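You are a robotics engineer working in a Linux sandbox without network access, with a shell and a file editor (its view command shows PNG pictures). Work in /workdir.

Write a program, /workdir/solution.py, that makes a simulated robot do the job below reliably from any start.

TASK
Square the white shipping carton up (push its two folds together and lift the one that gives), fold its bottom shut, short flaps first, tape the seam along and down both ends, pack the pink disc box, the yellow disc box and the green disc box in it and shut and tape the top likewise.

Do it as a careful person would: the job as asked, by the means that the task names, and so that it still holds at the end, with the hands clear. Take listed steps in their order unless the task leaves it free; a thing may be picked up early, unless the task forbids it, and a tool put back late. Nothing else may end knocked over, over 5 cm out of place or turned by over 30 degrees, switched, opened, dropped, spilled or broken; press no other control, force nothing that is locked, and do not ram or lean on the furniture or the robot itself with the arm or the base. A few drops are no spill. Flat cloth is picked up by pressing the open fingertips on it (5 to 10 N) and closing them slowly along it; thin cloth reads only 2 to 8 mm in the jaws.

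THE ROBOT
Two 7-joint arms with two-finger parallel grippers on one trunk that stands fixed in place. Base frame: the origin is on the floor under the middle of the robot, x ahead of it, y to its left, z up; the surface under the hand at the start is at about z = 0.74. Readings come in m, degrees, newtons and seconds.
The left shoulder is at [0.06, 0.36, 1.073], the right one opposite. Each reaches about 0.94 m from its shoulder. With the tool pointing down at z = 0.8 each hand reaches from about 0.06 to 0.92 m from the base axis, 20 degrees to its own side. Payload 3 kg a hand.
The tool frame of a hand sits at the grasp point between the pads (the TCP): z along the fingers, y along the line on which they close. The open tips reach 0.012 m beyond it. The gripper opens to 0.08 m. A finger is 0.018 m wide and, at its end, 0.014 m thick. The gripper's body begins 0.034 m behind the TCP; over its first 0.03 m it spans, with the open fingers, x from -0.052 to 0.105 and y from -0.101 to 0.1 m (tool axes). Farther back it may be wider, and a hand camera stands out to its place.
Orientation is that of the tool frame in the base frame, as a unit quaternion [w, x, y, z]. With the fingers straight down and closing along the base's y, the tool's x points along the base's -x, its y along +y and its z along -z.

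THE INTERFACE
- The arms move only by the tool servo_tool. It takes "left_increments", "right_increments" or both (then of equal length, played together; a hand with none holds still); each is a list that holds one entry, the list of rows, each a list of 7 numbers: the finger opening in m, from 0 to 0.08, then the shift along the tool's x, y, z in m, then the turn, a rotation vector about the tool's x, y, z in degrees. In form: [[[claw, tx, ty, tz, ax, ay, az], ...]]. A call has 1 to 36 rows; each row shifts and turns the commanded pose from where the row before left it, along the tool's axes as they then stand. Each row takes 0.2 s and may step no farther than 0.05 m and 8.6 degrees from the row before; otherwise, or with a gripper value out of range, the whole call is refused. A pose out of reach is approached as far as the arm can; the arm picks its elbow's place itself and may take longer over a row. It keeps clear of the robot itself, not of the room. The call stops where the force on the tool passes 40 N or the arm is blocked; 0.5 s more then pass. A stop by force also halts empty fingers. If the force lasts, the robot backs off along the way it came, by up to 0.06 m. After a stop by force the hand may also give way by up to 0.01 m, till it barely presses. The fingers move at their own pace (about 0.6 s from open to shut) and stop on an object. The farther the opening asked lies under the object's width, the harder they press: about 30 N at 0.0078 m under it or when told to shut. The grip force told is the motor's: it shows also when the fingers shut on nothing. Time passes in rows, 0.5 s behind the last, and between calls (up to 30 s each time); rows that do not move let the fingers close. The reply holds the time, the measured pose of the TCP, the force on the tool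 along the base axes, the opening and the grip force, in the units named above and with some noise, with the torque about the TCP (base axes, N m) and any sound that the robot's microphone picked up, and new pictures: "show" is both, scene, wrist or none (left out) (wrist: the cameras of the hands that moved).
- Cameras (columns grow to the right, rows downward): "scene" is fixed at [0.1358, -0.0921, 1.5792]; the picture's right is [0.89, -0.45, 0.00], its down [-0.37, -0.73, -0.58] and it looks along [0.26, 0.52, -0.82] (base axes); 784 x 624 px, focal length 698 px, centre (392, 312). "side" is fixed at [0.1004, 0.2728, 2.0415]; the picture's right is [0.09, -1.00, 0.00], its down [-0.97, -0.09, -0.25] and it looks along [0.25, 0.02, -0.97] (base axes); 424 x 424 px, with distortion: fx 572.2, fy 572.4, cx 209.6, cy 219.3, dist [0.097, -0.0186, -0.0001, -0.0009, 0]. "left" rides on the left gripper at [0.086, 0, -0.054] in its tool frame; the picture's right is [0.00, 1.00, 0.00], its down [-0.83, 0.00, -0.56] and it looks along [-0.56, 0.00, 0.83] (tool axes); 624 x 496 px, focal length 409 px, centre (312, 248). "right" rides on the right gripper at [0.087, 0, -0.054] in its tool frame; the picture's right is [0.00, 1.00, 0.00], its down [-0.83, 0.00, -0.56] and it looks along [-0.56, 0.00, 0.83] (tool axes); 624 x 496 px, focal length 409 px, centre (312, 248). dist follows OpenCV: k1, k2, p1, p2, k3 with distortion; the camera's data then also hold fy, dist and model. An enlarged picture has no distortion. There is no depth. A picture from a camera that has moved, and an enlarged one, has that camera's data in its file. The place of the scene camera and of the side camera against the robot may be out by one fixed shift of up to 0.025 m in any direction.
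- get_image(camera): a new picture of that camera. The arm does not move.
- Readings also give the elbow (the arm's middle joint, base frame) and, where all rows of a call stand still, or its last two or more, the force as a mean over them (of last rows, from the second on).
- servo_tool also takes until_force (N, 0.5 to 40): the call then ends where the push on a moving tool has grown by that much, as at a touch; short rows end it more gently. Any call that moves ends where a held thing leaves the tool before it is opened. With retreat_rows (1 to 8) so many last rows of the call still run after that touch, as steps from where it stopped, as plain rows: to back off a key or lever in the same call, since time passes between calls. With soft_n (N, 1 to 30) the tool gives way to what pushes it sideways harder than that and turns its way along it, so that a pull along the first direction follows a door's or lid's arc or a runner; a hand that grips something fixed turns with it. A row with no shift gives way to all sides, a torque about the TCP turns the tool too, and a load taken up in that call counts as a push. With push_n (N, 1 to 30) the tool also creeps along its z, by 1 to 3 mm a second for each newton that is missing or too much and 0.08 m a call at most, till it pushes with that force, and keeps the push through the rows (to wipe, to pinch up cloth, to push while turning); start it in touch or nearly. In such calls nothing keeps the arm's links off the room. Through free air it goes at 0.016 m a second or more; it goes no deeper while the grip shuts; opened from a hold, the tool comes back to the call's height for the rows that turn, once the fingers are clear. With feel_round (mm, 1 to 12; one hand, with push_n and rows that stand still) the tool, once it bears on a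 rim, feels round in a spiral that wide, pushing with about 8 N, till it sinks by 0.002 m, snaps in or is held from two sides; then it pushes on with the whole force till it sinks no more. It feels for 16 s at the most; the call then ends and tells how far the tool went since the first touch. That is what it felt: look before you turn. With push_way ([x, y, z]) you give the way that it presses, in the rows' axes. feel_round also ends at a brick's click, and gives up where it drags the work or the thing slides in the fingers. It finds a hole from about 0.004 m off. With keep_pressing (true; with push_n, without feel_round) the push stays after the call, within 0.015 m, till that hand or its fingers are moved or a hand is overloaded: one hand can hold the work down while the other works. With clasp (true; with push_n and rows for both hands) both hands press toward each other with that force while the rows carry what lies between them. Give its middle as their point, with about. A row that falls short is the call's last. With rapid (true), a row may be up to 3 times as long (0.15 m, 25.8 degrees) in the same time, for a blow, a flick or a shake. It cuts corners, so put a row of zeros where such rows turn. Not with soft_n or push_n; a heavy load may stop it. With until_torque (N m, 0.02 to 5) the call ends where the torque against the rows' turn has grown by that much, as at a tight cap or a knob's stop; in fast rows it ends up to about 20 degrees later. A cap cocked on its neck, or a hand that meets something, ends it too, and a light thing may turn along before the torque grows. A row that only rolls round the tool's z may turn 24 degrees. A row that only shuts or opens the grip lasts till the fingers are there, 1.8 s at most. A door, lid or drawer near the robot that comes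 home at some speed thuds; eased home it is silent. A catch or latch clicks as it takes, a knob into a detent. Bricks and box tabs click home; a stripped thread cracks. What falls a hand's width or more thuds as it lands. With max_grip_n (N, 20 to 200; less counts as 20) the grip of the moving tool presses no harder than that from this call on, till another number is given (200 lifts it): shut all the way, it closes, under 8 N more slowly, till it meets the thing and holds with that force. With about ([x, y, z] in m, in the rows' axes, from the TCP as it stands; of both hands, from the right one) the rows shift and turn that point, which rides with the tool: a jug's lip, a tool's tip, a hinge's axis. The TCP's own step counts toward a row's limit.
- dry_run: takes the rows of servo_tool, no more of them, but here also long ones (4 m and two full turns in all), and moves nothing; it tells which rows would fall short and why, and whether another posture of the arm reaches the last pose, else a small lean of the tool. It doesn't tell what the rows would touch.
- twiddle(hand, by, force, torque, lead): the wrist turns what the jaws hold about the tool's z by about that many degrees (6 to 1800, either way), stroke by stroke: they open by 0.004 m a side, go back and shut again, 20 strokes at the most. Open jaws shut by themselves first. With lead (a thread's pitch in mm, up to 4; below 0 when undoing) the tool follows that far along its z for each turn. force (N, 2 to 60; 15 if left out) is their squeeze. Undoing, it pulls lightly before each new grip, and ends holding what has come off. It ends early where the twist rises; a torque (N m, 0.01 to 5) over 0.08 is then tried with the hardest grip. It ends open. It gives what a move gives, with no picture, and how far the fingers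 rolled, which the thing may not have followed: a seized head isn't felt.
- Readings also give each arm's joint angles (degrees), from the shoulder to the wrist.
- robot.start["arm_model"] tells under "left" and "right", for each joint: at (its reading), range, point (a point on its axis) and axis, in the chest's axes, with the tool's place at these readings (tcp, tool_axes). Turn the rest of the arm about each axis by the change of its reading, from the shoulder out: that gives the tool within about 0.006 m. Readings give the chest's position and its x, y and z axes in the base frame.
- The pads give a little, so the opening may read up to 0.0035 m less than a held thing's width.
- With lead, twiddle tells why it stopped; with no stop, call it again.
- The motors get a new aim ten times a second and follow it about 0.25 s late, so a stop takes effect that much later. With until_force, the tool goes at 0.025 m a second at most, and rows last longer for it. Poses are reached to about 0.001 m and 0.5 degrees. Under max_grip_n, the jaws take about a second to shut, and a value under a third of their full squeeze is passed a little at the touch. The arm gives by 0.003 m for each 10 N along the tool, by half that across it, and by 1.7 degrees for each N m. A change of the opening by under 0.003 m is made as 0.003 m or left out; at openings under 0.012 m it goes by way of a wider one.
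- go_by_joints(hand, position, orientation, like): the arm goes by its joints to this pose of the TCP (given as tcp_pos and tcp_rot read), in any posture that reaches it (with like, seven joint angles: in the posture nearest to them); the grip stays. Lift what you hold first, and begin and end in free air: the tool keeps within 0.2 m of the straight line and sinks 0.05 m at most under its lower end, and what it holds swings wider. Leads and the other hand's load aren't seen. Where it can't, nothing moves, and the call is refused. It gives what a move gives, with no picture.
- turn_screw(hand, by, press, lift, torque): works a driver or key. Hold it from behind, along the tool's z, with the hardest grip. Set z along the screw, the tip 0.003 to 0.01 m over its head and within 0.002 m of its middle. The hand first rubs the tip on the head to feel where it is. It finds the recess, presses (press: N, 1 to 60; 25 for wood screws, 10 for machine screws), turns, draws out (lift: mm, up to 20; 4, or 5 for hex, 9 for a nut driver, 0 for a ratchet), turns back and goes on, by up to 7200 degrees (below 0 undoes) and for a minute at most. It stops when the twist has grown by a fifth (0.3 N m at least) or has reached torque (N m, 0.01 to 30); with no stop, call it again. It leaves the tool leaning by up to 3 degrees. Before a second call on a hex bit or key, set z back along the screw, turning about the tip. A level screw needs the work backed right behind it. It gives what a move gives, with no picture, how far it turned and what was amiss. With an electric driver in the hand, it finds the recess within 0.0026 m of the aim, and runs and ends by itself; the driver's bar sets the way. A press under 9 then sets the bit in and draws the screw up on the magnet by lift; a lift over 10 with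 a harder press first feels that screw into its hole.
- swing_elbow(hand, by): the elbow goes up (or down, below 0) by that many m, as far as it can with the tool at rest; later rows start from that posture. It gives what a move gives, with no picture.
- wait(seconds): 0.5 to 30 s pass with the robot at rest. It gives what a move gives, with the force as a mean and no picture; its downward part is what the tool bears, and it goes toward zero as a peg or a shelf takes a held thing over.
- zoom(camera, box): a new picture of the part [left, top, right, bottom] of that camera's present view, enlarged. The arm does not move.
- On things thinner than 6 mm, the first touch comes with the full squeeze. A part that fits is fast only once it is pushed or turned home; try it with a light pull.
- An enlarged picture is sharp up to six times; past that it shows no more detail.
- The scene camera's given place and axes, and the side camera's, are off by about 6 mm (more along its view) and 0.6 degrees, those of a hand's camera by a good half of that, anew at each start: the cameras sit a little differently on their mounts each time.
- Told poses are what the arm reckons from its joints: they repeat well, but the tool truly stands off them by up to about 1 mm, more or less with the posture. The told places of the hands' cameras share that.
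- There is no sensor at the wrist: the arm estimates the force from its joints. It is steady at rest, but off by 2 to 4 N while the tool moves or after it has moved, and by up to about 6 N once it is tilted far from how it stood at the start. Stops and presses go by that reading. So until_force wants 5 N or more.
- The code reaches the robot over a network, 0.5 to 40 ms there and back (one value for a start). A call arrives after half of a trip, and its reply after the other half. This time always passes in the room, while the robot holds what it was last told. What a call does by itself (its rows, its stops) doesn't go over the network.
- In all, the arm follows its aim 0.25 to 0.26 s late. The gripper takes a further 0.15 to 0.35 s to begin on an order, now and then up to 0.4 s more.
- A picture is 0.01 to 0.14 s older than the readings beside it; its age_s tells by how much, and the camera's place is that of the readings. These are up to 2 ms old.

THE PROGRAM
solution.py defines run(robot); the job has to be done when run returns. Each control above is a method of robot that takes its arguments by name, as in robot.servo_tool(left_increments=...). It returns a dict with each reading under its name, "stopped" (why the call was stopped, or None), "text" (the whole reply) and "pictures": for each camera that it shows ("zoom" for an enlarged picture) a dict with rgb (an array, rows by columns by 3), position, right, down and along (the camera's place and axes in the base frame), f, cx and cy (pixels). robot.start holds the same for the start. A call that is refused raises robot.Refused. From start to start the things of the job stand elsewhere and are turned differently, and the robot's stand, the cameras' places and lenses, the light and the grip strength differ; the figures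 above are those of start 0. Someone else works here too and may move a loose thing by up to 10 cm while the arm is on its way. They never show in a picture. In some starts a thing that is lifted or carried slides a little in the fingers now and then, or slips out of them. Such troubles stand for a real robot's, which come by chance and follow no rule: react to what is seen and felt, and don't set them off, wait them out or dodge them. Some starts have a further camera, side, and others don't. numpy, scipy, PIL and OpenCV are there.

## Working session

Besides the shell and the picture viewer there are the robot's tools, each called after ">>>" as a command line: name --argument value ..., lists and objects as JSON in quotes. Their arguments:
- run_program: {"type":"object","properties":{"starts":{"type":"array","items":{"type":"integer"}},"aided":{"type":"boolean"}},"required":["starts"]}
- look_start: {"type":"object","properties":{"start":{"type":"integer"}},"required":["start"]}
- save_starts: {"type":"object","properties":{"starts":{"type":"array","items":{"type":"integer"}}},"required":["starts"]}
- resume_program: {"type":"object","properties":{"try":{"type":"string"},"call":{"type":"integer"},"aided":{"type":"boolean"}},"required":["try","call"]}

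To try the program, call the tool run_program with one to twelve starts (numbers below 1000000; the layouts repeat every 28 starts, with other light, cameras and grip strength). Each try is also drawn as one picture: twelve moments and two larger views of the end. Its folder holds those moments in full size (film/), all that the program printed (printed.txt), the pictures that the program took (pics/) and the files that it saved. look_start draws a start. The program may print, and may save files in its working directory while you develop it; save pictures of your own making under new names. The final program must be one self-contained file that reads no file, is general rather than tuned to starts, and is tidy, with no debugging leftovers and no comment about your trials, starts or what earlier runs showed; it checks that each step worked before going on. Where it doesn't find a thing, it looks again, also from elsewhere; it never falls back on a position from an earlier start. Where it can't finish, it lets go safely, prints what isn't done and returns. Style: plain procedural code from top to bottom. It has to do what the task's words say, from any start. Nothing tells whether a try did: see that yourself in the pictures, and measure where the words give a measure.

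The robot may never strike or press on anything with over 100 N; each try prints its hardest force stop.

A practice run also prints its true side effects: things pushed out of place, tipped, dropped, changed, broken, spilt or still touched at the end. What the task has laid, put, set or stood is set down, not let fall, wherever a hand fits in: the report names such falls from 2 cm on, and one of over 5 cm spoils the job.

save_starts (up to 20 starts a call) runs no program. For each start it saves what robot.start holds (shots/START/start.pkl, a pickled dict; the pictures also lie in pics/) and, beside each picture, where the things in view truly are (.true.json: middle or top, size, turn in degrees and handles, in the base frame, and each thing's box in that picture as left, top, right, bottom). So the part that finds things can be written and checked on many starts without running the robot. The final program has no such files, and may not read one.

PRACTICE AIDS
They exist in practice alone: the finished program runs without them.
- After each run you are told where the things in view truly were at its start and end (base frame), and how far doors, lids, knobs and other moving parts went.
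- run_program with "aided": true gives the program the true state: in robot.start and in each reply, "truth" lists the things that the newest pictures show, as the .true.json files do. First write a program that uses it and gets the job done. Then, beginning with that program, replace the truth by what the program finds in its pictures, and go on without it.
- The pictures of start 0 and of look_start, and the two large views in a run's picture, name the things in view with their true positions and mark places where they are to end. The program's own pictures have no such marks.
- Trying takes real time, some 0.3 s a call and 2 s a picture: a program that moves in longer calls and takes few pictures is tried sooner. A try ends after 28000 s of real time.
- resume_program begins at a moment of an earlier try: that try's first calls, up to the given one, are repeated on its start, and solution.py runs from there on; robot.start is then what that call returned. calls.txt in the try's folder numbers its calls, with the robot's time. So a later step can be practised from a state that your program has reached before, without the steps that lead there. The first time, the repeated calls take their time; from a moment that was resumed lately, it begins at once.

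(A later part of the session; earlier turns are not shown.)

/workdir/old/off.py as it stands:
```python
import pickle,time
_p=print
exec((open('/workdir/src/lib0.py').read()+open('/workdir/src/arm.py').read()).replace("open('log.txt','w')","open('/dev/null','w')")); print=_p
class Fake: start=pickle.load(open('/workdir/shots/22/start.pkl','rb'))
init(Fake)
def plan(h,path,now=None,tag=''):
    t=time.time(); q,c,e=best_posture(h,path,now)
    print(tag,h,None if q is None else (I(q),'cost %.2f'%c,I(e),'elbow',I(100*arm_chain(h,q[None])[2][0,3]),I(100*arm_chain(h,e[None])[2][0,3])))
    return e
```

```bash
cd /workdir && cat src/paths.py src/dev.py src/x1.py sim.py
```

```text
# ---------------------------------------------------------------- the hands' paths, for a carton that lies or stands at a pose

def smooth(keys, steps):
    """The rows of keys, with so many put between them that no column changes by more than its step."""
    keys, rows = np.array(keys, float), []
    for a, b in zip(keys, keys[1:]):
        count = max(1, int(np.ceil((np.abs(b - a) / steps).max())))
        rows += [a + (b - a) * (i + 1) / count for i in range(count)]
    return [keys[0]] + rows


def site(pose, height=0.0):
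    """The point so high over a pose, and the ways ahead and to the left there."""
    return placed(height * Z, pose), heading(pose[2]), heading(pose[2] + 90)


def rim_height(packed):
    return DEPTH + (0.001 if packed else FLAP)


def fold_poses(flat, opened, lean, squeeze, shift):
    """Both hands on the folds, the sleeve opened and its lower long wall leaning by so many degrees on the edge that stays down."""
    middle, _, left = site(flat)
    apex = middle + (shift - 0.03) * left
    first = apex + (0.2 * cos(lean) - squeeze / 2) * left + (0.2 * sin(lean) + 0.0047) * Z
    second = apex - (0.14 * cos(opened - lean) - squeeze / 2) * left + (0.14 * sin(opened - lean) + 0.003) * Z
    return (tip_at(first, frame(leaning(-left, max(0, opened - lean - 22)), -left), 0.04, (0.009, 0, 0.0085)),
            tip_at(second, frame(leaning(left, min(0.55 * lean, 30, 20 + (opened - lean) / 2)), -left), 0.04, (-0.009, 0, 0.005)))


def fold_paths(flat, keys, steps=(4, 3, 0.0033, 0.01)):
    return [list(path) for path in zip(*(fold_poses(flat, *key) for key in smooth(keys, steps)))]


OPENING = [(2, 0, -0.02, 0), (2, 0, 0.017, 0), (6, 0, 0.021, 0), (12, 0, 0.019, 0), (20, 0, 0.016, 0), (45, 25, 0.01, 0),
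           (90, 53, 0.004, 0.02), (128, 68, 0.003, 0.04)]
EASING = [OPENING[-1], (105, 72, 0.002, 0.1), (85, 72, 0, 0.12), (75, 70, -0.004, 0.12)]


def standing_path(lying, place, shut, pitch):
    """A hand pinches the lying carton's right long flap, and turns it up about its middle on the way to its place.
    The steeper it points down, the lower it takes the flap, to stay clear of the short flap on top.
    Hanging from that flap, a skewed sleeve sags nearly square."""
    middle, ahead, left = site(lying, LENGTH * cos(lying[3]))
    up = rot(ahead, -lying[3]) @ Z
    pinch = middle - WIDTH * left + np.interp(pitch, (25, 45), (0.062, 0.035)) * up - (DEPTH / 2 + FLAP - 0.018) * ahead
    grip = frame(ahead * cos(pitch) - up * sin(pitch), up)

    def carried(share, height):
        turn = rot(Z, wrap(place[2] - lying[2]) * share) @ rot(left, 90 * share) @ rot(ahead, lying[3] * share)
        centre = middle + (placed(0.75 * WIDTH * sin(lying[3]) * X, place) - middle) * share
        return np.array([*centre[:2], TABLE + height]) + turn @ (pinch - middle), turn @ grip, 0.0

    def lowest(share):
        return LENGTH * cos(90 * share) + (rim_height(shut) - DEPTH / 2) * sin(90 * share)

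    swing = [carried(0, lowest(0) + 0.025)] + [carried(s, lowest(s) + 0.025) for s in np.linspace(0.1, 1, 10)]
    return [(pinch - 0.05 * ahead, grip, 0.06), (pinch, grip, 0.06)] + swing + [carried(1, lowest(1)), carried(1, lowest(1) + 0.05)[:2] + (0.04,)]


def standing_paths(lying, place, shut):
    return [(hand, standing_path(lying, place, shut, pitch)) for hand in HANDS[::-1] for pitch in (25, 35, 45)]


def short_flap_path(pose, packed, end, deepest):
    """Shut fingers behind the short flap at an end. The hand is turned so that its camera misses the long flap."""
    rim, ahead, _ = site(pose, rim_height(packed) - 0.0035)
    inward, path = -end * ahead, []
    aside = np.cross(inward, Z)
    for angle in range(-20, deepest + 1, 5):
        axes = rot(aside, 15 + 15 * np.clip(angle / 90, 0, 1)) @ frame(-Z, aside * cos(24) - inward * sin(24))
        flap, behind = sin(angle) * inward + cos(angle) * Z, sin(angle) * Z - cos(angle) * inward
        path.append(tip_at(rim - LENGTH * inward + 0.05 * flap + 0.016 * behind + 0.01 * aside, axes, 0.0, (0, 0, 0.003)))
    return path


LONG_FLAP_WAY = [(0, 0.0695), (0.0176, 0.0657), (0.0338, 0.0585), (0.0467, 0.0467), (0.051, 0.032), (0.05, 0.018), (0.048, 0.0085)]
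SPREAD_FLAP_WAY = [(-0.09, 0.032), (-0.055, 0.032), (-0.035, 0.048), (-0.016, 0.062)]
SPREADING_WAY = [(0.017, 0.052), (0, 0.051), (-0.02, 0.045), (-0.035, 0.031), (-0.045, 0.01), (-0.045, -0.014)]


def long_flap_paths(pose, packed, spread):
    """The left hand's pose on the short flaps with its way from there, and each hand's way over its long flap."""
    rim, _, left = site(pose, rim_height(packed))
    way = (SPREAD_FLAP_WAY if spread else [(-0.03, 0.069)]) + LONG_FLAP_WAY
    lefts, rights = ([tip_at(rim + (WIDTH - inward) * out + height * Z, frame(leaning(-out, 45), out), 0.08)
                      for inward, height in way] for out in (left, -left))
    keeping = tip_at(rim + 0.038 * left - 0.006 * Z, frame(-Z, left), 0.08)
    return [keeping, raised(keeping, 0.1), raised(lefts[0], 0.11 - way[0][1])], lefts, rights


def spreading_paths(pose):
    rim, _, left = site(pose, rim_height(True))
    return [[tip_at(rim + (WIDTH - inward) * out + height * Z, frame(leaning(-out, 15), out), 0.0)
             for inward, height in SPREADING_WAY] for out in (left, -left)]


ROLLER = np.array([0.141, -0.0505, 0.029])
GRIP = np.array([-0.031, -0.0185, 0.032]), frame(leaning(X, -12), -X)
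WALL_HEIGHTS = (-0.008, -0.025, -0.04)
DOWN = WALL_HEIGHTS[-1]


def gun_grasp(gun):
    return placed(GRIP[0] - 0.008 * X, gun), rot(Z, gun[2]) @ GRIP[1], 0.046


def rolling(top, ahead, way, height, lean):
    """The hand pose that puts the roller's axle so far toward the seam's near end and so high over it, the gun leaning that way."""
    right = np.cross(ahead, Z)
    axes = rot(right, lean) @ np.column_stack([-Z, ahead, right])
    return top - way * ahead + height * Z + axes @ (GRIP[0] - ROLLER), axes @ GRIP[1], 0.0


def taping_path(pose, packed):
    """The right hand's way in outline, in step with holding_path."""
    top, ahead, _ = site(pose, rim_height(packed) + 0.0015)
    keys = [(-0.13, DOWN, 5), (-0.1, 0.01, 5)] + [(0, 0.01, -18)] * 6
    return [rolling(top, ahead, *key) for key in keys + [(0.1, 0.01, 36), (0.12, -0.01, 76), (0.115, DOWN, 76), (0.115, DOWN, 30)]]


def holding_path(pose, packed):
    """The left hand presses astride the seam at its near end, and later, out of the gun's way, beside the tape."""
    top, ahead, left = site(pose, rim_height(packed) - 0.0025)
    near = tip_at(top - 0.075 * ahead, frame(-Z, -ahead), 0.045)
    side = tip_at(top + 0.03 * ahead + 0.052 * left, frame(leaning(-left, 40), left), 0.05, (0.009, 0, 0.012))
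    return [near, raised(near, 0.06), (near[0] + 0.08 * Z + 0.17 * left + 0.02 * ahead, near[1], 0.05),
            (side[0] + 0.08 * Z + 0.08 * left,) + side[1:], raised(side, 0.02), side]


def clasp_poses(pose, place, tilt, lift, press):
    """Both hands with the edge of a pad on a long wall, as only the pads grip card; their other fingers are over the shut end.
    The carton is tilted toward its far end by so many degrees, and as far on its way to the place."""
    at = np.array(pose[:3]) + np.r_[np.subtract(place[:2], pose[:2]), wrap(place[2] - pose[2])] * tilt / 90
    middle, ahead, left = site(at, (DEPTH / 2 + FLAP) * cos(tilt) + (LENGTH + 0.0015) * sin(tilt) + lift)
    point, wrist = (rot(left, tilt) @ v for v in (0.022 * Z - 0.015 * ahead, sin(50) * Z - cos(50) * ahead))
    poses = []
    for inward in (-left, left):
        R = frame(inward * cos(33) - wrist * sin(33), np.cross(wrist, left))
        poses.append(tip_at(middle + point + (press - WIDTH - 0.0015) * inward, R, 0.08, (0, -0.04 * np.sign(R[:, 1] @ wrist), 0.012)))
    return poses


def tipping_paths(pose, place, press):
    keys = [(tilt, 0.006) for tilt in range(0, 91, 10)] + [(90, -0.001)]
    return [list(path) for path in zip(*(clasp_poses(pose, place, *key, press) for key in keys))]


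SLOTS = [(0.036, 0.027), (0.036, -0.027), (-0.036, 0.027), (-0.036, -0.027)]
BOX_GRIP = 2 * BOX[2] - 0.005


def slot_pose(pose, slot):
    """The left hand holds a box, a little off its middle, on the carton's floor, with its camera inside the flaps."""
    return placed(np.array([*slot, 0.0062 + BOX_GRIP]), pose), frame(-Z, -np.sign(slot[0]) * heading(pose[2])), 0.0


def box_grasp(box, askew=0, off=0.012, lean=0):
    way = heading(box[2] + askew)
    return placed(np.array([off, 0, BOX_GRIP]), box), frame(leaning(way, lean), way), 0.08 if askew else 0.056


def top_press(box, askew, lean):
    """Open fingertips on top of a lying box."""
    way = heading(box[2] + askew)
    return tip_at(placed(2 * LYING_BOX[2] * Z, box), frame(leaning(way, lean), way), 0.036, TIP - 0.009 * (lean > 0) * X)


def edge_grasp(box):
    """The hand leans back over an edge of a lying box, and takes it across its whole width."""
    return placed(np.array([-0.023, 0, 0.021]), box), frame(leaning(heading(box[2]), 45), heading(box[2])), 0.08


def righting_path(box, place):
    """That edge is turned to the top on the way to the place."""
    grasp, middle = edge_grasp(box), placed(LYING_BOX[2] * Z, box)

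    def carried(share, height):
        turn = rot(Z, share * (place[2] - box[2])) @ rot(heading(box[2] + 90), 90 * share)
        return placed(height * Z, box + share * (place - box)) + turn @ (grasp[0] - middle), turn @ grasp[1], 0.0

    return [grasp] + [carried(share, 0.13) for share in np.linspace(0, 1, 6)] + [carried(1, BOX[2])]


import pickle, time, builtins
_LOG = open('log.txt', 'w')
def print(*a):
    _LOG.write(' '.join(str(x) for x in a) + '\n'); _LOG.flush()
def I(v): return ','.join('%d' % round(x) for x in v)
KNOWN = ('time_s', 'left_', 'right_', 'chest', 'left joints allow', 'right joints allow', 'stops so far', 'hardest press', 'force stops')
def trace(hands, rows):
    r = S['reply']; S['calls'] = S.get('calls', 0) + 1
    if 'wall' in S:
        gap = (S['wall'][1] - arm_balls('left', joints('left')[None])[0] @ S['wall'][0] - BALL_RADII)[LINKS:WRIST].min()
        if 'left' in hands and (gap < 0.025 or S.get('qlog')): print('     ?? t=%.1f wall gap %d q=%s p=%s' % (r['time_s'], gap * 1e3, I(joints('left')), I(measured('left')[0] * 1e3)))
    for h in hands:
        if h in S.get('before', {}) and not r['stopped'] and not S.get('offline'):
            q, (p, R) = S['before'][h][0][None], S['before'][h][1]
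            for row in rows[h + '_increments'][0]:
                p, R = p + R @ row[1:4], R @ Rotation.from_rotvec(row[4:], degrees=True).as_matrix()
                q = arm_solve(h, q, p, R, 2)[0]
            if np.abs(q[0] - joints(h)).max() > 15: print('     ?? t=%.1f %s drift from %s to %s not %s' % (r['time_s'], h, I(S['before'][h][0]), I(joints(h)), I(q[0])))
    for l in r['text'].split('\n'):
        if l and not l.startswith(KNOWN) and not (l.startswith('heard') and 'rip' in l) and 'as much as was asked' not in l: print('     !! t=%.1f' % r['time_s'], l[:130])
def trace_plan(hand, rank, byj, track):
    off = np.abs(track[0] - joints(hand)).max()
    if S.get('plans', 1) and (rank > 1.5 or off > 10 or S.get('plans') == 2 and rank > 0.6): print('   reach', hand, 'rank %.1f' % rank, 'J' if byj else 's', I(track[0]), '->', I(track[-1]), '| now ' + I(joints(hand)) if off > 10 else '')
def note(tag, *hands, q=False):
    r = S['reply']; s = '[%s] t=%.1f' % (tag, r['time_s'])
    for h in hands:
        s += ' | %s p=%s e=%s F=%s' % (h[0].upper(), I(measured(h)[0] * 1000), I((measured(h)[0] - S[h][0]) * 1000), I(force(h)))
        if S[h][2] < 0.005: s += ' g=%.1f' % (jaws(h) * 1000)
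        if q: s += ' q=%s' % I(joints(h))
    print(s)
def save(name, pic):
    cv2.imwrite(name + '.png', pic['rgb'][:, :, ::-1]); pickle.dump(pic, open(name + '.pkl', 'wb'))
def truth(r):
    T = {}
    for t in r.get('truth') or []:
        n = t['name'].replace('white shipping carton', 'C').strip()
        if n == 'disc box': T.setdefault('boxes', []).append(t)
        else: T[n] = t
    return T
def brief(T):
    s = ''
    for k, t in T.items():
        if k != 'boxes' and 'now' in t and abs(t['now']) > 1.5 and k not in ('C back wall',) and not (k == 'C left wall' and 'C right wall' in T): s += ' %s=%.0f' % (''.join(w[0] for w in k.split()[1:]), t['now'])
    for k in S.get('watch', ('C',)):
        for t in (T.get(k, []) if k == 'boxes' else [T[k]] if k in T else []):
            s += ' | %s %s yaw %d tilt %s' % (k[:3], I(np.array(t.get('centre', t.get('top'))) * 1000), t.get('yaw'), t.get('tilt'))
    return s
def snap(tag='', cam='side', keep=True):
    r = S['robot'].get_image(camera=cam); T = truth(r); S['n'] = S.get('n', 0) + 1
    if keep: save('s%02d_%s' % (S['n'], tag), r['pictures'][cam])
    print('   <%s>' % tag + brief(T))
    return T
def zoomP(cam, P, half, tag):
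    c = S.setdefault('cams', {}).get(cam) or S['robot'].get_image(camera=cam)['pictures'][cam]; S['cams'][cam] = c
    d = np.array(P) - c['position']; u = c['cx'] + c['f'] * (d @ c['right']) / (d @ c['along']); v = c['cy'] + c['f'] * (d @ c['down']) / (d @ c['along'])
    r = S['robot'].zoom(camera=cam, box=[max(0, int(u - half)), max(0, int(v - half)), int(u + half), int(v + half)]); S['n'] = S.get('n', 0) + 1
    save('s%02d_%s' % (S['n'], tag), r['pictures']['zoom'])
def resume(robot, start=22):
    s0 = pickle.load(open('/workdir/shots/%d/start.pkl' % start, 'rb'))
    for k in ('arm_model', 'chest position'): robot.start.setdefault(k, s0[k])
    begin(robot)
    for h in HANDS:
        if robot.start[h + '_finger_force'] > 10: S[h] = S[h][:2] + (0.0,)
def true_pose(name, T, guess):
    if name in BOXES and T.get('boxes'):
        b = min(T['boxes'], key=lambda b: np.linalg.norm(np.array(b['centre'][:2]) - guess[:2])); return np.r_[b['centre'][:2], b['yaw']]
    if name == 'tape gun' and 'red tape gun' in T: return np.r_[T['red tape gun']['centre'][:2], T['red tape gun']['yaw']]
    if name == 'flat carton' and 'C' in T: c = T['C']; return np.r_[(np.array(c['centre']) + 0.07 * heading(c['yaw']))[:2], c['yaw'] + 90]
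    if name.split()[-1] in ('carton', 'sleeve') and 'C' in T and 'C back wall' in T:
        a, b = np.array(T['C']['centre']), np.array(T['C back wall']['centre']); return np.r_[(a + b)[:2] / 2, T['C']['yaw'] if abs(a[2] - b[2]) < .01 and T['C'].get('tilt', 0) % 180 < 45 or 1 else 0]
def judge(name, pose, share, tag='see'):
    T = S.get('T', {}); t = true_pose(name, T, pose); K = np.r_[1e3, 1e3, np.ones(len(pose) - 2)]
    if not S.get('mute'): print('  %s %s %s q%.2f' % (tag, ''.join(w[:4] for w in name.split()), I(pose * K), share), '' if t is None else 'err ' + I(np.r_[(pose[:2] - t[:2]) * 1e3, wrap(pose[2] - t[2], 90)]))
class Spy:
    """keeps the truth and pictures of the newest looks"""
    def __init__(s, robot): s.r = robot; s.last = None
    def __getattr__(s, k):
        f = getattr(s.r, k)
        if k in ('start', 'Refused'): return f
        def g(**a):
            if k == 'servo_tool': S['before'] = {h: (joints(h), measured(h)) for h in HANDS}
            r = f(**a); S['ncalls'] = S.get('ncalls', 0) + 1
            if k == 'get_image':
                if s.last != k: S['T'] = {}; S['g'] = S.get('g', 0) + 1; S['pics'] = {}
                t = truth(r); t['boxes'] = S['T'].get('boxes', []) + t.get('boxes', []); S['T'].update(t); S['pics'].update(r['pictures'])
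                if not S.get('offline'): pickle.dump((S['pics'], S['T'], {k: S.get(k) for k in KEEP}), open('g%02d.pkl' % S['g'], 'wb'))
            s.last = k
            return r
        return g
KEEP = ('at', 'mounts', 'casts', 'inward', 'corner', 'wall', 'work', 'form', 'held')
def mark(k, words):
    print('== %d %s t=%.0f call=%d g=%d cpu=%.0f' % (k, words, S['reply']['time_s'], S.get('ncalls', 0), S.get('g', 0), time.process_time()))
    if not S.get('offline'): pickle.dump({n: v for n, v in S.items() if n not in ('robot', 'reply', 'pics', 'gaps', 'cams', 'views')}, open('state%02d.pkl' % k, 'wb'))
def trouble():
    if 'log' in S: print(S.pop('log'))
    snap('snag', 'scene'); note('snag', 'left', 'right', q=True)
def gun_check():
    if not S.get('guncheck'): return
    t = truth(S['robot'].get_image(camera='right')).get('red tape gun')
    if t: print('   gun: tcp in gun axes', np.round((measured('right')[0] - t['centre']) @ rot(Z, t['yaw']) * 1e3 + (0, 0, 29), 1), 'tilt', t['tilt'], 'yaw off', round(wrap(azimuth(-S['right'][1][:, 0]) - t['yaw']), 1), 'grip', S['reply']['right_finger_force'], 'told', np.round((S['right'][0] - placed(0 * Z, S['at']['tape gun'])) @ rot(Z, S['at']['tape gun'][2]) * 1e3, 1))
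S['guncheck'] = 1


def run(robot):
    first = 0
    if RESUME:
        folder, first = RESUME
        S.update(pickle.load(open('/workdir/runs/%s/state%02d.pkl' % (folder, first), 'rb'))); S['robot'] = Spy(robot); take_reply(robot.start)
        for h in HANDS:
            if np.linalg.norm(measured(h)[0] - S[h][0]) > 0.005: sync(h)
        S.setdefault('slots', SLOTS[max(first - 11, 0):] + SLOTS[:max(first - 11, 0)])
    else: begin(Spy(robot))
    for k, step in enumerate(STEPS):
        if k < first: continue
        if k > LAST: return
        mark(k, step[0])
        if not carry_out(*step):
            print('FAILED', step[0]); return
    park(*HANDS); print('DONE t=%.0f' % S['reply']['time_s'])
"""Offline kinematic run of the whole job: python3 sim.py [-v] [-s seed] layouts"""
import sys,os,time,pickle,traceback
args=sys.argv[1:]; VERB='-v' in args; args=[a for a in args if a!='-v']; SEED=0; LASTK=99
if '-s' in args: i=args.index('-s'); SEED=int(args[i+1]); del args[i:i+2]
if '-l' in args: i=args.index('-l'); LASTK=int(args[i+1]); del args[i:i+2]
sys.argv=sys.argv[:1]
from t5 import *
import geo; G=geo.g
def sim(s):
    S.clear(); S['offline']=1; f=fresh(s); S.update(pickle.load(open('v/layouts.pkl','rb'))[s]); S['plans']=0; out=[]; rng=np.random.default_rng(s+100*SEED); t0=time.time(); A=S['at']
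    if SEED:
        for n in COLOURS+('tape gun','flat carton'): A[n]=A[n]+rng.normal(0,1,3)*(.006,.006,3)
    st=dict(k=0,bad={},n=0)
    def P(*a):
        t=' '.join(str(x) for x in a)
        if VERB or any(w in t for w in ('SNAG','work ','flat ','shift','stand ')) and 'not done' not in t: out.append('[%d]'%st['k']+t.replace('Trouble while trying to ','')[:170])
    def flag(kind,v,worse=min):
        k=(st['k'],kind); st['bad'][k]=worse(st['bad'].get(k,v),v)
    def watch(f):
        B={h:arm_balls(h,f.q[h][None])[0] for h in HANDS}
        g=np.linalg.norm(B['left'][:,None]-B['right'],axis=2)-BALL_RADII[:,None]-BALL_RADII; g[HAND:,HAND:]=1
        if g.min()<.008: flag('arms',int(g.min()*1e3))
        for h in HANDS:
            w=(S['wall'][1]-B[h]@S['wall'][0]-BALL_RADII)[LINKS:].min()
            if w<.004: flag('wall',int(w*1e3))
            lo,hi=np.array(S['arms'][h]['range']).T; m=np.minimum(f.q[h]-lo,hi-f.q[h])
            if m.min()<1: flag(h[0]+'lim%d'%(m.argmin()+1),int(m.min()))
            if h in f.cmd:
                e=np.linalg.norm(f.pose(h)[0]-f.cmd[h][0])
                if e>.003 and f.cmd[h][0][2]<1.06 or e>.045: flag(h[0]+'miss',int(e*1e3),max)
    f.watch=watch
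    def tp(hand,rank,byj,track):
        if rank>3: flag(hand[0]+'rank',round(float(rank),1),max)
        if VERB: P('   reach',hand,'%.1f'%rank,'J' if byj else 's',I(track[0]),'->',I(track[-1]))
    def find(*guesses,sights=None):
        next(iter(sights or [0]),None); name,pose=guesses[0]; pose=np.array(pose,float)
        if len(guesses)>1 and name not in BOXES:
            pose[:3]+=rng.normal(0,1,3)*(.003,.003,1)
            if name=='standing sleeve' and st['k']==4: pose[2]+=3
            if st['k']==14 and 1: pose[:2]-=.012*heading(pose[2])[:2]
            if st['k']==15: pose[:2]-=.01*heading(pose[2]+90)[:2]
            if name=='flat carton': pose[2]=guesses[0][1][2]+rng.normal(0,1.5)
        A[name]=pose; return name,[0]
    def force(h):
        st['n']+=h=='left'; return heading(S['work'][2]+90)*st['n']*6*(h=='left')
    def roll(top,ahead,*keys):
        G['work'](right=[rolling(top,ahead,*k) for k in keys],step=0.01,turn=6); w,h,l=keys[-1]
        r=['rip']*int(abs(w)<.1115 and h<.0125)+['snap']*int(w>0 and h<-.03 and l<=28); S['heard']+=r; return r
    def is_packed(c): G['park'](*HANDS); del A[c]; return True
    def fit_flaps(v,sh,pose,fl): return pose
    def set_jaws(h,o): G['work'](**{h:S[h][:2]+(o,)}); return o
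    G.update(print=P,trace=lambda *h:None,trace_plan=tp,find=find,look=lambda *h:[0],seen_again=lambda n,*h:A[n],grip=lambda h,*a:set_jaws(h,0.),
             force=force,roll=roll,fit_flaps=fit_flaps,refine=lambda v,s,p,r:p,shows_tape=lambda *a:True,brief=lambda T:'',trouble=lambda:None,gun_check=lambda:None)
    G.setdefault('plan0',G['plan']); PL=[]
    def plan_spy(*a): PL.append(a); return G['plan0'](*a)
    G['plan']=plan_spy
    def explain(hand,path,standing,working=None):
        now=joints(hand)[None]; Q=postures(hand,path[0]); other=standing if working is None else working
        P('PLAN',hand,'now',I(now[0]),'to',I(path[0][0]*1e3),'n=%d'%len(Q),'paired' if working is not None else '','servo way %.1f'%follow(hand,now,[S[hand],path[0]],standing)[0][0])
        if len(Q):
            c,tr=follow(hand,Q,path,other); k=c.argmin(); mid=now+(Q[k]-now)*np.linspace(.1,.9,7)[:,None]
            P('  cost %.1f jway %s'%(c[k],I(posture_cost(hand,mid,standing[0]))),'along',I([posture_cost(hand,q[None],other[min(i,len(other)-1)],len(other)>1)[0] for i,q in enumerate(tr[k])]))
            geo.print=P; cs=[posture_cost(hand,q[None],other[min(i,len(other)-1)],len(other)>1)[0] for i,q in enumerate(tr[k])]; i=int(np.argmax(cs)); why(hand,tr[k][i:i+1],other[min(i,len(other)-1):]); why(hand,mid[posture_cost(hand,mid,standing[0]).argmax()][None],standing)
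    S.update(T={},slots=SLOTS,form='flat carton',work=np.r_[placed(np.array([0.2,-0.43,0]),A['wall'])[:2],A['wall'][2]])
    res='ok'
    try:
        G['park'](*HANDS)
        for k,step in enumerate(G['STEPS']):
            if k==0 or k>LASTK: continue
            st['k']=k; step=list(step)
            if step[2] is G['is_packed']: step[2]=is_packed
            st['failed']=0
            try: step[1](*step[3:]); ok=step[2] is None or step[2](*step[3:])
            except Snag as e:
                P('SNAG',e); ok=False
                if VERB:
                    for a in PL[-3:]: explain(*a)
            if not ok: res='FAIL %d'%k; break
    except Exception: res='CRASH '+traceback.format_exc()
    bad=' '.join('%d:%s=%s'%(k,n,v) for (k,n),v in st['bad'].items())
    if VERB: return '\n'.join(['%2d %s'%(s,res)]+out+[bad])
    short=' '.join(' '.join(o.split()[1:4]) if 'SNAG' not in o else o for o in out).replace('work','W').replace('flat','F').replace('shift ','').replace('stand ','').replace('right ','R').replace('left ','L')
    return '%2d %s %.0fs | %s | %s'%(s,res,time.time()-t0,short,bad)
if __name__=='__main__':
    L=[int(a) for a in args] or [k for k in range(28) if k not in (8,25)]
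    with Pool(2) as Pl:
        for r in Pl.imap(sim,L,1): print(r,flush=True)
```

```bash
cd /workdir && cat src/see.py; (timeout 560 python3 sim.py 0 1 2 3 4 5 6 7 9 10 11 12 13 14 15 16 17 18 19 20 21 22 23 24 26 27 > v/sim_a.txt 2>&1 &) 
```

```text
# ---------------------------------------------------------------- pictures

WOOD = np.array([0.14, 0.23])
# Each paint: the middle of its log(red / green) and log(green / blue), and how far they stray.
PAINTS = {'wood': (0.14, 0.23, 0.06, 0.09), 'white': (-0.01, -0.02, 0.07, 0.08), 'pink': (0.27, 0.01, 0.09, 0.09),
          'yellow': (0.11, 0.5, 0.08, 0.12), 'green': (-0.26, 0.2, 0.11, 0.08), 'orange': (0.38, 0.64, 0.13, 0.22),
          'red': (0.85, 0.05, 0.35, 0.16)}


def prepare(camera, picture):
    """A view: the camera's data, and the picture as two hues and a lightness.
    A camera's colour cast is the one under which its first picture shows the most white together with the most wood."""
    logs = np.log(cv2.GaussianBlur(picture['rgb'].astype(np.float32), (0, 0), 0.7) + 8)
    tone = np.dstack([logs[..., 0] - logs[..., 1], logs[..., 1] - logs[..., 2], logs.mean(2) - np.percentile(logs.mean(2), 70)])
    if camera not in S['casts']:
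        hues, bins = tone[tone[..., 2] > -0.4][:, :2], np.linspace(-0.255, 0.255, 52)
        white, wood = (cv2.GaussianBlur(np.histogram2d(*(hues - paint).T, bins)[0], (0, 0), 2) for paint in (0, WOOD))
        S['casts'][camera] = np.array(np.unravel_index((wood * np.sqrt(white)).argmax(), wood.shape)) * 0.01 - 0.25
    tone[..., :2] -= S['casts'][camera]
    if camera in HANDS:
        tone[378:] = np.nan
    told = np.array(picture['position']), np.column_stack([picture[k] for k in ('right', 'down', 'along')])
    return mounted(dict(camera=camera, told=told, f=picture['f'], centre=np.array([picture['cx'], picture['cy']]) - 0.5,
                        tone=tone), S['mounts'])


def mounted(view, mounts):
    """The view as it truly stands, given how far each hand's camera is shifted and turned on its mount."""
    mount = mounts[HANDS.index(view['camera'])] if view['camera'] in HANDS else np.zeros(6)
    origin, axes = view['told']
    return dict(view, origin=origin + axes @ mount[:3], axes=axes @ Rotation.from_rotvec(mount[3:], degrees=True).as_matrix())


def project(view, points):
    seen = (points - view['origin']) @ view['axes']
    return view['centre'] + view['f'] * seen[..., :2] / np.maximum(seen[..., 2:], 1e-3)


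def lookup(image, pixels):
    """The image's values at the pixels, nan outside it."""
    flat = pixels.reshape(-1, 2).astype(np.float32)
    padded = np.pad(flat, ((0, -len(flat) % 1024), (0, 0))).reshape(-1, 1024, 2)
    values = cv2.remap(image, padded, None, cv2.INTER_LINEAR, borderValue=(np.nan,) * 3)
    return values.reshape(padded.size // 2, -1)[:len(flat)].reshape(pixels.shape[:-1] + image.shape[2:])


def likeness(tone, paint):
    a, b, da, db = PAINTS[paint]
    return 1 / (1 + (((tone[..., 0] - a) / da) ** 2 + ((tone[..., 1] - b) / db) ** 2) ** 2)


def find_table(views):
    """The table's direction, its near edge and its edge along the wall, from where its wood shows."""
    x, y = np.meshgrid(np.arange(0.1, 1.15, 0.005), np.arange(-0.8, 0.8, 0.005), indexing='ij')
    cells = np.dstack([x, y, np.full_like(x, TABLE)])
    tones = [lookup(view['tone'], project(view, cells)) for view in views]
    wood = np.any([(likeness(tone, 'wood') > 0.4) & (tone[..., 2] > -0.8) for tone in tones], 0)
    cells = cells[cv2.morphologyEx(np.uint8(wood), cv2.MORPH_OPEN, np.ones((9, 9))) > 0]
    if len(cells) < 2000:
        raise Snag('the table is not seen')
    found = []
    for yaw in np.arange(-60, 60.1, 0.5):
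        ahead, left = cells @ heading(yaw), cells @ heading(yaw + 90)
        near, far_left = np.percentile(ahead, 0.3), np.percentile(left, 99.7)
        found.append((np.exp((near - ahead) / 0.03).sum() + np.exp((left - far_left) / 0.03).sum(), yaw, near, far_left))
    return max(found)[1:]


# ---------------------------------------------------------------- shapes: painted flat faces, in a thing's own axes

LENGTH, WIDTH, DEPTH, FLAP = 0.1015, 0.0715, 0.1, 0.07
BOX, LYING_BOX = np.array([0.038, 0.016, 0.038]), np.array([0.038, 0.038, 0.016])
HUB = np.array([0.0375, 0.0095, 0.0525])
COLOURS = ('pink', 'yellow', 'green')
BOXES = {form + colour: half for colour in COLOURS for form, half in (('', BOX), ('lying ', LYING_BOX))}


def panel(paint, middle, a, b):
    return paint, middle + np.array([a + b, b - a, -a - b, a - b])


def block(paint, middle, half):
    x, y, z = np.diag(half)
    return [panel(paint, middle + c, a, b) for c, a, b in ((z, x, y), (x, y, z), (-x, y, z), (y, x, z), (-y, x, z))]


def disc(paint, middle, radius):
    return paint, middle + radius * np.array([heading(a) for a in range(0, 360, 20)])


def box_shape(name):
    return lambda: block(name.split()[-1], BOXES[name][2] * Z, BOXES[name])


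def gun_shape():
    """The handle, the tape roll and its hub. The gun's x points from the handle to the roller."""
    return block('red', np.array([-0.087, -0.018, 0.0285]), (0.065, 0.0095, 0.016)) + [
        disc('orange', HUB, 0.0545), disc('red', HUB + 0.001 * Z, 0.037)]


def leaflet_shape():
    up = 0.1485 * (cos(63) * X + sin(63) * Z)
    return [panel('white', up, up, 0.21 * Y)]


def table_shape():
    """The table's top, from its near corner at the wall."""
    return [panel('wood', np.array([0.75, -0.75, 0]), 0.75 * X, 0.75 * Y)]


def flat_shape():
    """The flat carton's upper layer: the short wall on the left, the long one on the right, and their flaps."""
    return [panel('white', np.array([x, y, z]), deep * X, (half - 0.003 * (x != 0)) * Y)
            for y, z, half in ((0.1003, 0.0086, 0.07), (-0.07, 0.0115, 0.1003))
            for x, deep in ((-0.085, 0.035), (0, 0.05), (0.085, 0.035))]


def carton_shape(lying, shut):
    """The opened carton, standing or lying with its mouth toward -x, its other end shut or not.
    Its pose goes on with its skew and with how far the mouth's flaps are folded in: the short ones, then the long ones."""
    def shape(skew, *angles):
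        if lying:
            mouth, long, wide = -X, rot(X, -skew) @ Z, Y
            rim = LENGTH * long[2] * Z + DEPTH / 2 * mouth
        else:
            mouth, long, wide = Z, X, heading(90 - skew)
            rim = (DEPTH + (0.001 if shut else FLAP)) * Z
        faces = [panel('white', rim - DEPTH * mouth, LENGTH * long, WIDTH * wide)] * shut
        walls = [(k * LENGTH * long, WIDTH * wide, 0.0035) for k in (1, -1)] + [(k * WIDTH * wide, LENGTH * long, 0) for k in (1, -1)]
        for (out, side, drop), angle in zip(walls, angles):
            inward, narrow = -unit(out - unit(side) * (out @ unit(side))), side - 0.0042 * unit(side)
            flap = FLAP / 2 * (cos(angle) * mouth + sin(angle) * inward)
            faces += [panel('white', rim + out - (DEPTH + drop) / 2 * mouth, (DEPTH - drop) / 2 * mouth, side),
                      panel('white', rim + out - drop * mouth + flap, flap, narrow)]
            faces += [panel('white', rim + out - (DEPTH + FLAP / 2) * mouth, FLAP / 2 * mouth, narrow)] * (not shut)
        return faces
    return shape


def placed(points, pose):
    """Points of a thing in the base frame; its pose is x, y and its turn."""
    return points @ rot(Z, pose[2]).T + (pose[0], pose[1], TABLE)


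def faces_at(shape, pose):
    return [(paint, placed(corners, pose)) for paint, corners in shape(*pose[3:])]


def hidden(view, points, faces):
    rays, covered = points - view['origin'], np.zeros(len(points), bool)
    for _, corners in faces:
        sides = np.roll(corners, -1, 0) - corners
        normal = np.cross(sides[0], sides[1])
        share = (corners[0] - view['origin']) @ normal / (rays @ normal + 1e-15)
        inward = np.cross(normal, sides)
        covered |= (share < 0.999) & ((view['origin'] + share[:, None] * rays) @ inward.T > (corners * inward).sum(1)).all(1)
    return covered


# ---------------------------------------------------------------- fitting shapes to views

def edge_marks(faces):
    """Marks along all edges: the two corners that each lies between, how far along, and its face."""
    marks, first = [], 0
    for k, (_, corners) in enumerate(faces):
        for i, side in enumerate(np.roll(corners, -1, 0) - corners):
            count = int(np.ceil(np.linalg.norm(side) / 0.009))
            marks += [(first + i, first + (i + 1) % len(corners), (j + 0.5) / count, k) for j in range(count)]
        first += len(corners)
    return [np.array(column) for column in zip(*marks)]


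def mark_points(faces, marks):
    corners = np.vstack([corners for _, corners in faces])
    sides = corners[marks[1]] - corners[marks[0]]
    return corners[marks[0]] + marks[2][:, None] * sides, sides


def match_edges(view, faces, marks, reach):
    """For the marks in view: their numbers, their outward normals, the best edge within so many pixels, and how clear it is."""
    points, sides = mark_points(faces, marks)
    inner = np.array([corners.mean(0) for _, corners in faces])[marks[3]] - points
    inner = points + 0.003 * inner / np.linalg.norm(inner, axis=1, keepdims=True)
    pixels = project(view, points)
    tangents = project(view, points + 0.01 * sides) - pixels
    tangents /= np.linalg.norm(tangents, axis=1, keepdims=True) + 1e-9
    normals = tangents[:, ::-1] * (1, -1)
    normals *= np.where(((pixels - project(view, inner)) * normals).sum(1, keepdims=True) < 0, -1, 1)
    steps = np.arange(-reach - 4, reach + 3)
    lines = pixels[:, None] + steps[:, None] * normals[:, None]
    tone = np.mean([lookup(view['tone'], lines + k * tangents[:, None]) for k in (-1.5, 0, 1.5)], 0)
    seen = np.flatnonzero(~np.isnan(tone).any((1, 2)) & ~hidden(view, inner, faces))
    tone = tone[seen]
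    slope = np.linalg.norm((tone[:, 4:] - tone[:, 2:-2]) * (1.3, 1.3, 1), axis=2)
    before, here, after = slope[:, :-2], slope[:, 1:-1], slope[:, 2:]
    paints = np.array([paint for paint, _ in faces])[marks[3][seen]]
    painted = np.zeros(here.shape)
    for paint in set(paints):
        painted[paints == paint] = likeness(tone[paints == paint, 1:2 * reach + 2], paint)
    clear = here ** 2 / (here ** 2 + 0.08 ** 2) * (0.2 + 0.8 * painted) * (here >= before) * (here >= after)
    best = (np.arange(len(seen)), (clear * np.exp(-(steps[4:-2] / (reach + 1)) ** 2)).argmax(1))
    shift = best[1] - reach + np.clip((after - before)[best] / (2 * (2 * here - before - after)[best] + 1e-6), -0.5, 0.5)
    return seen, normals[seen], pixels[seen] + shift[:, None] * normals[seen], clear[best]


def agreement(views, shape, pose, reach=2):
    """A score for how well the shape's edges in view lie on edges, and the share of them that do."""
    faces = faces_at(shape, pose)
    clear = np.concatenate([match_edges(view, faces, edge_marks(faces), reach)[3] for view in views])
    return (clear - 0.35).sum(), clear.sum() / max(len(clear), 30)


def pull_onto_edges(state, spread, prior, sights, reaches):
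    """Changes the state till shapes' edges lie on those in the views. sights(state) lists views, each with a shape's faces.
    The state is taken to be within the spread of the prior, or of where it stands if there is none."""
    marks = [edge_marks(faces) for _, faces in sights(state)]
    for reach in reaches:
        matches = [match_edges(view, faces, mark, reach) for (view, faces), mark in zip(sights(state), marks)]
        weights = np.concatenate([match[3] for match in matches]) / 8

        def misses(at):
            return np.concatenate([((project(view, mark_points(faces, mark)[0][seen]) - pixels) * normals).sum(1)
                                   for (view, faces), mark, (seen, normals, pixels, _) in zip(sights(at), marks, matches)])

        miss, change = misses(state), np.zeros(len(state))
        J = np.column_stack([(misses(state + step / 50) - miss) * 50 for step in np.diag(spread)])
        for width in (reach, reach * 0.7, reach * 0.5, reach * 0.4):
            weighted = J.T * weights / (1 + ((miss + J @ change) / width) ** 2) ** 2
            change = -np.linalg.solve(weighted @ J + np.eye(len(state)), weighted @ miss + np.nan_to_num((state - prior) / spread))
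        state = state + change * spread
    return state


def refine(views, shape, pose, reaches=(14, 9, 6, 4, 3)):
    spread = np.array([0.02, 0.02, 10, 2, 4, 4, 4, 4][:len(pose)])
    return pull_onto_edges(np.array(pose, float), spread, np.r_[[np.nan] * 3, pose[3:]],
                           lambda at: [(view, faces) for faces in [faces_at(shape, at)] for view in views], reaches)


def calibrate(views, things):
    """Finds the mounts of the hands' cameras under which all views agree on the things, each a shape and its pose."""
    def sights(state):
        shapes = [faces_at(shape, pose) for (shape, _), pose in zip(things, state[12:].reshape(-1, 3))]
        return [(view, faces) for view in [mounted(view, state[:12].reshape(2, 6)) for view in views] for faces in shapes]

    state = np.concatenate([*S['mounts'], *(pose for _, pose in things)])
    spread = np.array(([0.002] * 3 + [0.22] * 3) * 2 + [0.02, 0.02, 10] * len(things))
    state = pull_onto_edges(state, spread, np.r_[np.zeros(12), state[12:] * np.nan], sights, (10, 8, 6, 4, 3, 3))
    S['mounts'] = state[:12].reshape(2, 6)
    return state[12:].reshape(-1, 3)


def spots_on(faces):
    return [(paint, corners.mean(0) + share * (corner - corners.mean(0)))
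            for paint, corners in faces for corner in corners[::len(corners) // 4] for share in (0.45, 0.85)]


def search(views, spots, places, turns, count=5):
    """The places and turns, well apart, at which a thing's spots (paint, point) show their paints best."""
    scores = np.zeros((len(turns), len(places)))
    for view, paint in [(view, paint) for view in views for paint in {paint for paint, _ in spots}]:
        shows = cv2.GaussianBlur(likeness(view['tone'], paint) * (view['tone'][..., 2] > -1.5), (0, 0), 1.5) - 0.3
        points = np.array([point for name, point in spots if name == paint])
        for k, turn in enumerate(turns):
            scores[k] += np.nansum(lookup(shows, project(view, places[:, None] + points @ rot(Z, turn).T)), 1)
    poses = []
    for _ in range(count):
        k, i = np.unravel_index(scores.argmax(), scores.shape)
        poses.append([*places[i, :2], turns[k]])
        scores[np.ix_(np.abs(wrap(turns - turns[k])) < 25, np.linalg.norm(places - places[i], axis=1) < 0.035)] = -np.inf
    return poses


def best_fit(views, shape, poses):
    """The best of the poses once refined, after nudges that get it off any wrong edges."""
    def best(tries):
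        return max((refine(views, shape, at) for at in tries), key=lambda at: agreement(views, shape, at))

    pose = best(poses)
    nudges = [np.r_[0.014 * heading(pose[2] + a)[:2], 0] for a in (0, 90, 180, 270)] + [(0, 0, a) for a in (-9, 0, 9)]
    return best([np.r_[pose[:3] + nudge, pose[3:]] for nudge in nudges])


def fit_flaps(views, shape, pose, flaps):
    """Tries each of these flaps at all its angles."""
    for k in flaps:
        tries = [np.r_[pose[:k], angle, pose[k + 1:]] for angle in np.r_[pose[k], -80:91:6]]
        pose = max(tries, key=lambda at: agreement(views, shape, at, 3)[0] - 3 * (at[k] != pose[k]))
    return refine(views, shape, pose, (6, 4, 3))


def table_places(step, near=0.0, far=0.62):
    a, b = np.meshgrid(np.arange(near, far, step), np.arange(0, 1.0, step))
    return S['corner'] + a.reshape(-1, 1) * S['inward'] - b.reshape(-1, 1) * np.cross(Z, S['inward'])


def wood_at(xs, ys):
    return [('wood', np.array([x, y, 0])) for x in xs for y in ys]


SHAPES = {name: box_shape(name) for name in BOXES}
SHAPES.update({'tape gun': gun_shape, 'leaflet': leaflet_shape, 'flat carton': flat_shape,
               'lying sleeve': carton_shape(True, False), 'standing sleeve': carton_shape(False, False),
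               'lying carton': carton_shape(True, True), 'standing carton': carton_shape(False, True)})
THINGS = COLOURS + ('tape gun', 'leaflet', 'flat carton')
SPOTS = {name: spots_on(SHAPES[name]()) for name in BOXES}
SPOTS['leaflet'] = [('white', np.array([z / 2, y, z])) for z in (0.015, 0.06) for y in np.linspace(-0.19, 0.19, 7)] \
    + wood_at([-0.02], np.linspace(-0.2, 0.2, 7)) + wood_at([0.01], [-0.235, 0.235])
SPOTS['flat carton'] = spots_on(flat_shape()) + 2 * wood_at([-0.14, 0.14], [-0.15, -0.05, 0.05, 0.15]) \
    + 2 * wood_at([-0.1, 0, 0.1], [-0.19, 0.19])
SPOTS['tape gun'] = spots_on(gun_shape()[::6]) + [('orange', HUB + 0.046 * heading(a)) for a in range(0, 360, 45)]


def spot(name, guess, views):
    """The pose at which the views show a thing best, its score and the share of its edges that they show there.
    The opened carton, being as white as the leaflet, is only looked for near the guess."""
    shape, places, turns = SHAPES[name], table_places(0.013), np.arange(0, 180 if name in BOXES else 360, 10)
    if name == 'leaflet':
        places, turns = table_places(0.013, 0.3, 0.65), azimuth(S['inward']) + np.arange(-30, 31, 5)
    if name in SPOTS:
        poses = search(views, SPOTS[name], places, turns, 6)
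    else:
        places = places[(np.linalg.norm(places[:, :2] - guess[:2], axis=1) < 0.14) & (room(places[:, None], ['leaflet']) > 0.07)]
        poses = search(views, spots_on(shape(*guess[3:])), places, guess[2] + np.arange(-40, 41, 10), 6)
        poses = [np.r_[pose, guess[3:]] for pose in poses]
    pose = best_fit(views, shape, poses + [guess] * (guess is not None))
    return (pose,) + agreement(views, shape, pose)
```

```bash
cd /workdir && cat t10.py t19.py geo.py && python3 t10.py 8 25
```

```text
from t5 import *
def top(s,work=None,flat=None):
    A=S['at']; im=np.full((620,560,3),255,np.uint8); px=lambda p:np.int32(np.c_[280-p[:,1]*450+20,560-p[:,0]*500*0.9])
    def poly(P,c,t=1): cv2.polylines(im,[px(np.array(P))],True,c,t)
    poly(placed(np.array([[0,0,0],[.8,0,0],[.8,-1.3,0],[0,-1.3,0]]),A['wall']),(0,80,160),2)
    for n,c in (('pink',(180,120,255)),('yellow',(0,200,220)),('green',(0,160,0)),('tape gun',(0,0,255)),('leaflet',(0,0,0)),('flat carton',(150,150,150))):
        for _,f in faces_at(SHAPES[n],A[n]): poly(f,c)
    for y in (.36,-.36): cv2.circle(im,tuple(int(v) for v in px(np.array([[.06,y,0]]))[0]),20,(0,0,0))
    for p,c in ((work,(255,0,0)),):
        if p is not None: poly(placed(np.array([[.1,.07,0],[-.1,.07,0],[-.1,-.07,0],[.1,-.07,0]]),p),c,2)
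    cv2.putText(im,str(s),(10,30),0,1,(0,0,0),2); return im
if __name__=='__main__':
    out=[]
    for s in [int(a) for a in sys.argv[1:]]:
        setup(s); out.append(top(s)); print(s,{k:I(v*(1e3,1e3,1)) for k,v in S['at'].items()})
    cv2.imwrite('v/a.png',np.hstack(out))
from t5 import *
import geo; G=geo.g
s=int(sys.argv[1]); fresh(s); S.update(pickle.load(open('v/layouts.pkl','rb'))[s])
real=G['cheapest']
def spy(poses,costs,paths):
    def p2(pose):
        P=paths(pose); k=np.argmin(np.abs(poses-pose).sum(1)); print(I(pose*(1e3,1e3,1)),'%.1f'%costs[k],' '.join('/'.join('%.1f'%strain(*o) for o in p) for p in P)); return P
    return real(poses,costs,p2)
G['cheapest']=spy
w=choose_work_place()
if len(sys.argv)>2: choose_flat_place(S['at']['flat carton'],w)
import numpy as np, itertools
from off import load
g,_=load(quiet=True); globals().update({k:v for k,v in g.items() if k not in ('print',)})
def box(x,y,z,R=np.eye(3),t=np.zeros(3),name=''):
    lo,hi=np.array([x,y,z]).T; return (t+R@((lo+hi)/2),R,(hi-lo)/2,name)
def hand(pose,fingers=True):
    p,R,o=pose
    b=[((-.021,.021),(-.102,.102),(-.064,-.034),'body'),((-.03,.03),(-.1,.1),(-.1,-.064),'body2'),((-.052,-.02),(-.022,.022),(-.08,-.045),'block'),
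       ((.075,.111),(-.019,.019),(-.085,-.05),'cam'),((.03,.09),(-.008,.008),(-.115,-.075),'stalk'),((-.045,.045),(-.045,.045),(-.29,-.1),'link')]
    if fingers: b+=[((-.009,.009),(o/2,o/2+.014),(-.034,.012),'f1'),((-.009,.009),(-o/2-.014,-o/2),(-.034,.012),'f2')]
    return [box(x,y,z,R,p,n) for x,y,z,n in b]
U=np.array([v for v in itertools.product(np.linspace(-1,1,11),repeat=3) if sum(abs(np.array(v))==1)>=2])
def pts(b): return b[0]+(U*b[2])@b[1].T
def sd(P,b):
    q=np.abs((P-b[0])@b[1])-b[2]; return np.linalg.norm(np.maximum(q,0),axis=1)+np.minimum(q.max(1),0)
def sat(a,b):
    ax=np.vstack([a[1].T,b[1].T,np.cross(a[1].T[:,None],b[1].T[None]).reshape(-1,3)]); n=np.linalg.norm(ax,axis=1); ax=ax[n>1e-6]/n[n>1e-6,None]
    return (np.abs(ax@(a[0]-b[0]))-np.abs(ax@a[1])@a[2]-np.abs(ax@b[1])@b[2]).max()
def gap(A,B): return min((round(sat(a,b)*1000,1),a[3],b[3]) for a in A for b in B)
def flap(rim,inward,half,width,angle,drop=0,name='flap'):
    d=sin(angle)*inward+cos(angle)*Z; side=np.cross(Z,inward); R=np.column_stack([d,side,np.cross(d,side)])
    return box((0,.07),(-width,width),(-.0015,.0015),R,rim-half*inward-drop*Z,name)
def walls(rim,ahead,h=0.1):
    R=np.column_stack([ahead,np.cross(Z,ahead),Z])
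    return [box((-.103,.103),(s*.0715-.0015,s*.0715+.0015),(-h,0),R,rim,'long') for s in (1,-1)]+[box((s*.1015-.0015,s*.1015+.0015),(-.073,.073),(-h,-.0035),R,rim,'short') for s in (1,-1)]
from off import Fake
NB='col s1 s2 sh up el el f3 f2 b13 b6 b0 wr t245 t2 t15 hb hb hb cam tip'.split()
def fresh(start=22):
    f=Fake(g,start); begin(f); S['plans']=0; return f
def why(hand,track,other=None):
    low,high=np.array(S['arms'][hand]['range']).T; low[3]=25
    for k,q in enumerate(track):
        a=arm_balls(hand,q[None])[0]; m=np.minimum(q-low,high-q); w=S['wall'][1]-a@S['wall'][0]-BALL_RADII
        s='  %s %-30s lim q%d %2d wall %s %d low %d'%(hand[0],I(q),m.argmin()+1,m.min(),NB[w.argmin()],w.min()*1000,((a[:,2]-BALL_RADII)[:13].min()-TABLE)*1000)
        if other is not None:
            b=other[min(k,len(other)-1)]; G=np.linalg.norm(a[:,None]-b[None],axis=2)-BALL_RADII[:,None]-BALL_RADII; G[13:,13:]=1
            i,j=np.unravel_index(G.argmin(),G.shape); s+=' gap %s-%s %d'%(NB[i],NB[j],G.min()*1000)
        print(s)
def best_pair(left,right,show=True):
    found=[]
    for way in plan('left',left,other_arm('left')+[0,-5,0])[:5]:
        found+=[(way[0]+s[0],way,s) for s in plan('right',right,arm_balls('left',way[1]))[:1]]
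    if not found: return 99
    c,l,r=min(found,key=lambda e:e[0])
    if show: print('ranks %.1f %.1f'%(l[0],r[0])); why('left',l[1]); why('right',r[1],arm_balls('left',l[1]))
    return c
8 {'pink': '757,-81,158', 'yellow': '874,-200,93', 'green': '912,-94,-53', 'wall': '816,100,-44', 'leaflet': '811,-481,-49', 'tape gun': '492,-641,-49', 'flat carton': '626,-347,-42'}
25 {'pink': '811,-24,73', 'yellow': '766,-110,147', 'green': '906,-153,-31', 'wall': '794,91,-44', 'leaflet': '882,-446,-30', 'tape gun': '435,-573,-38', 'flat carton': '720,-366,-30'}
```

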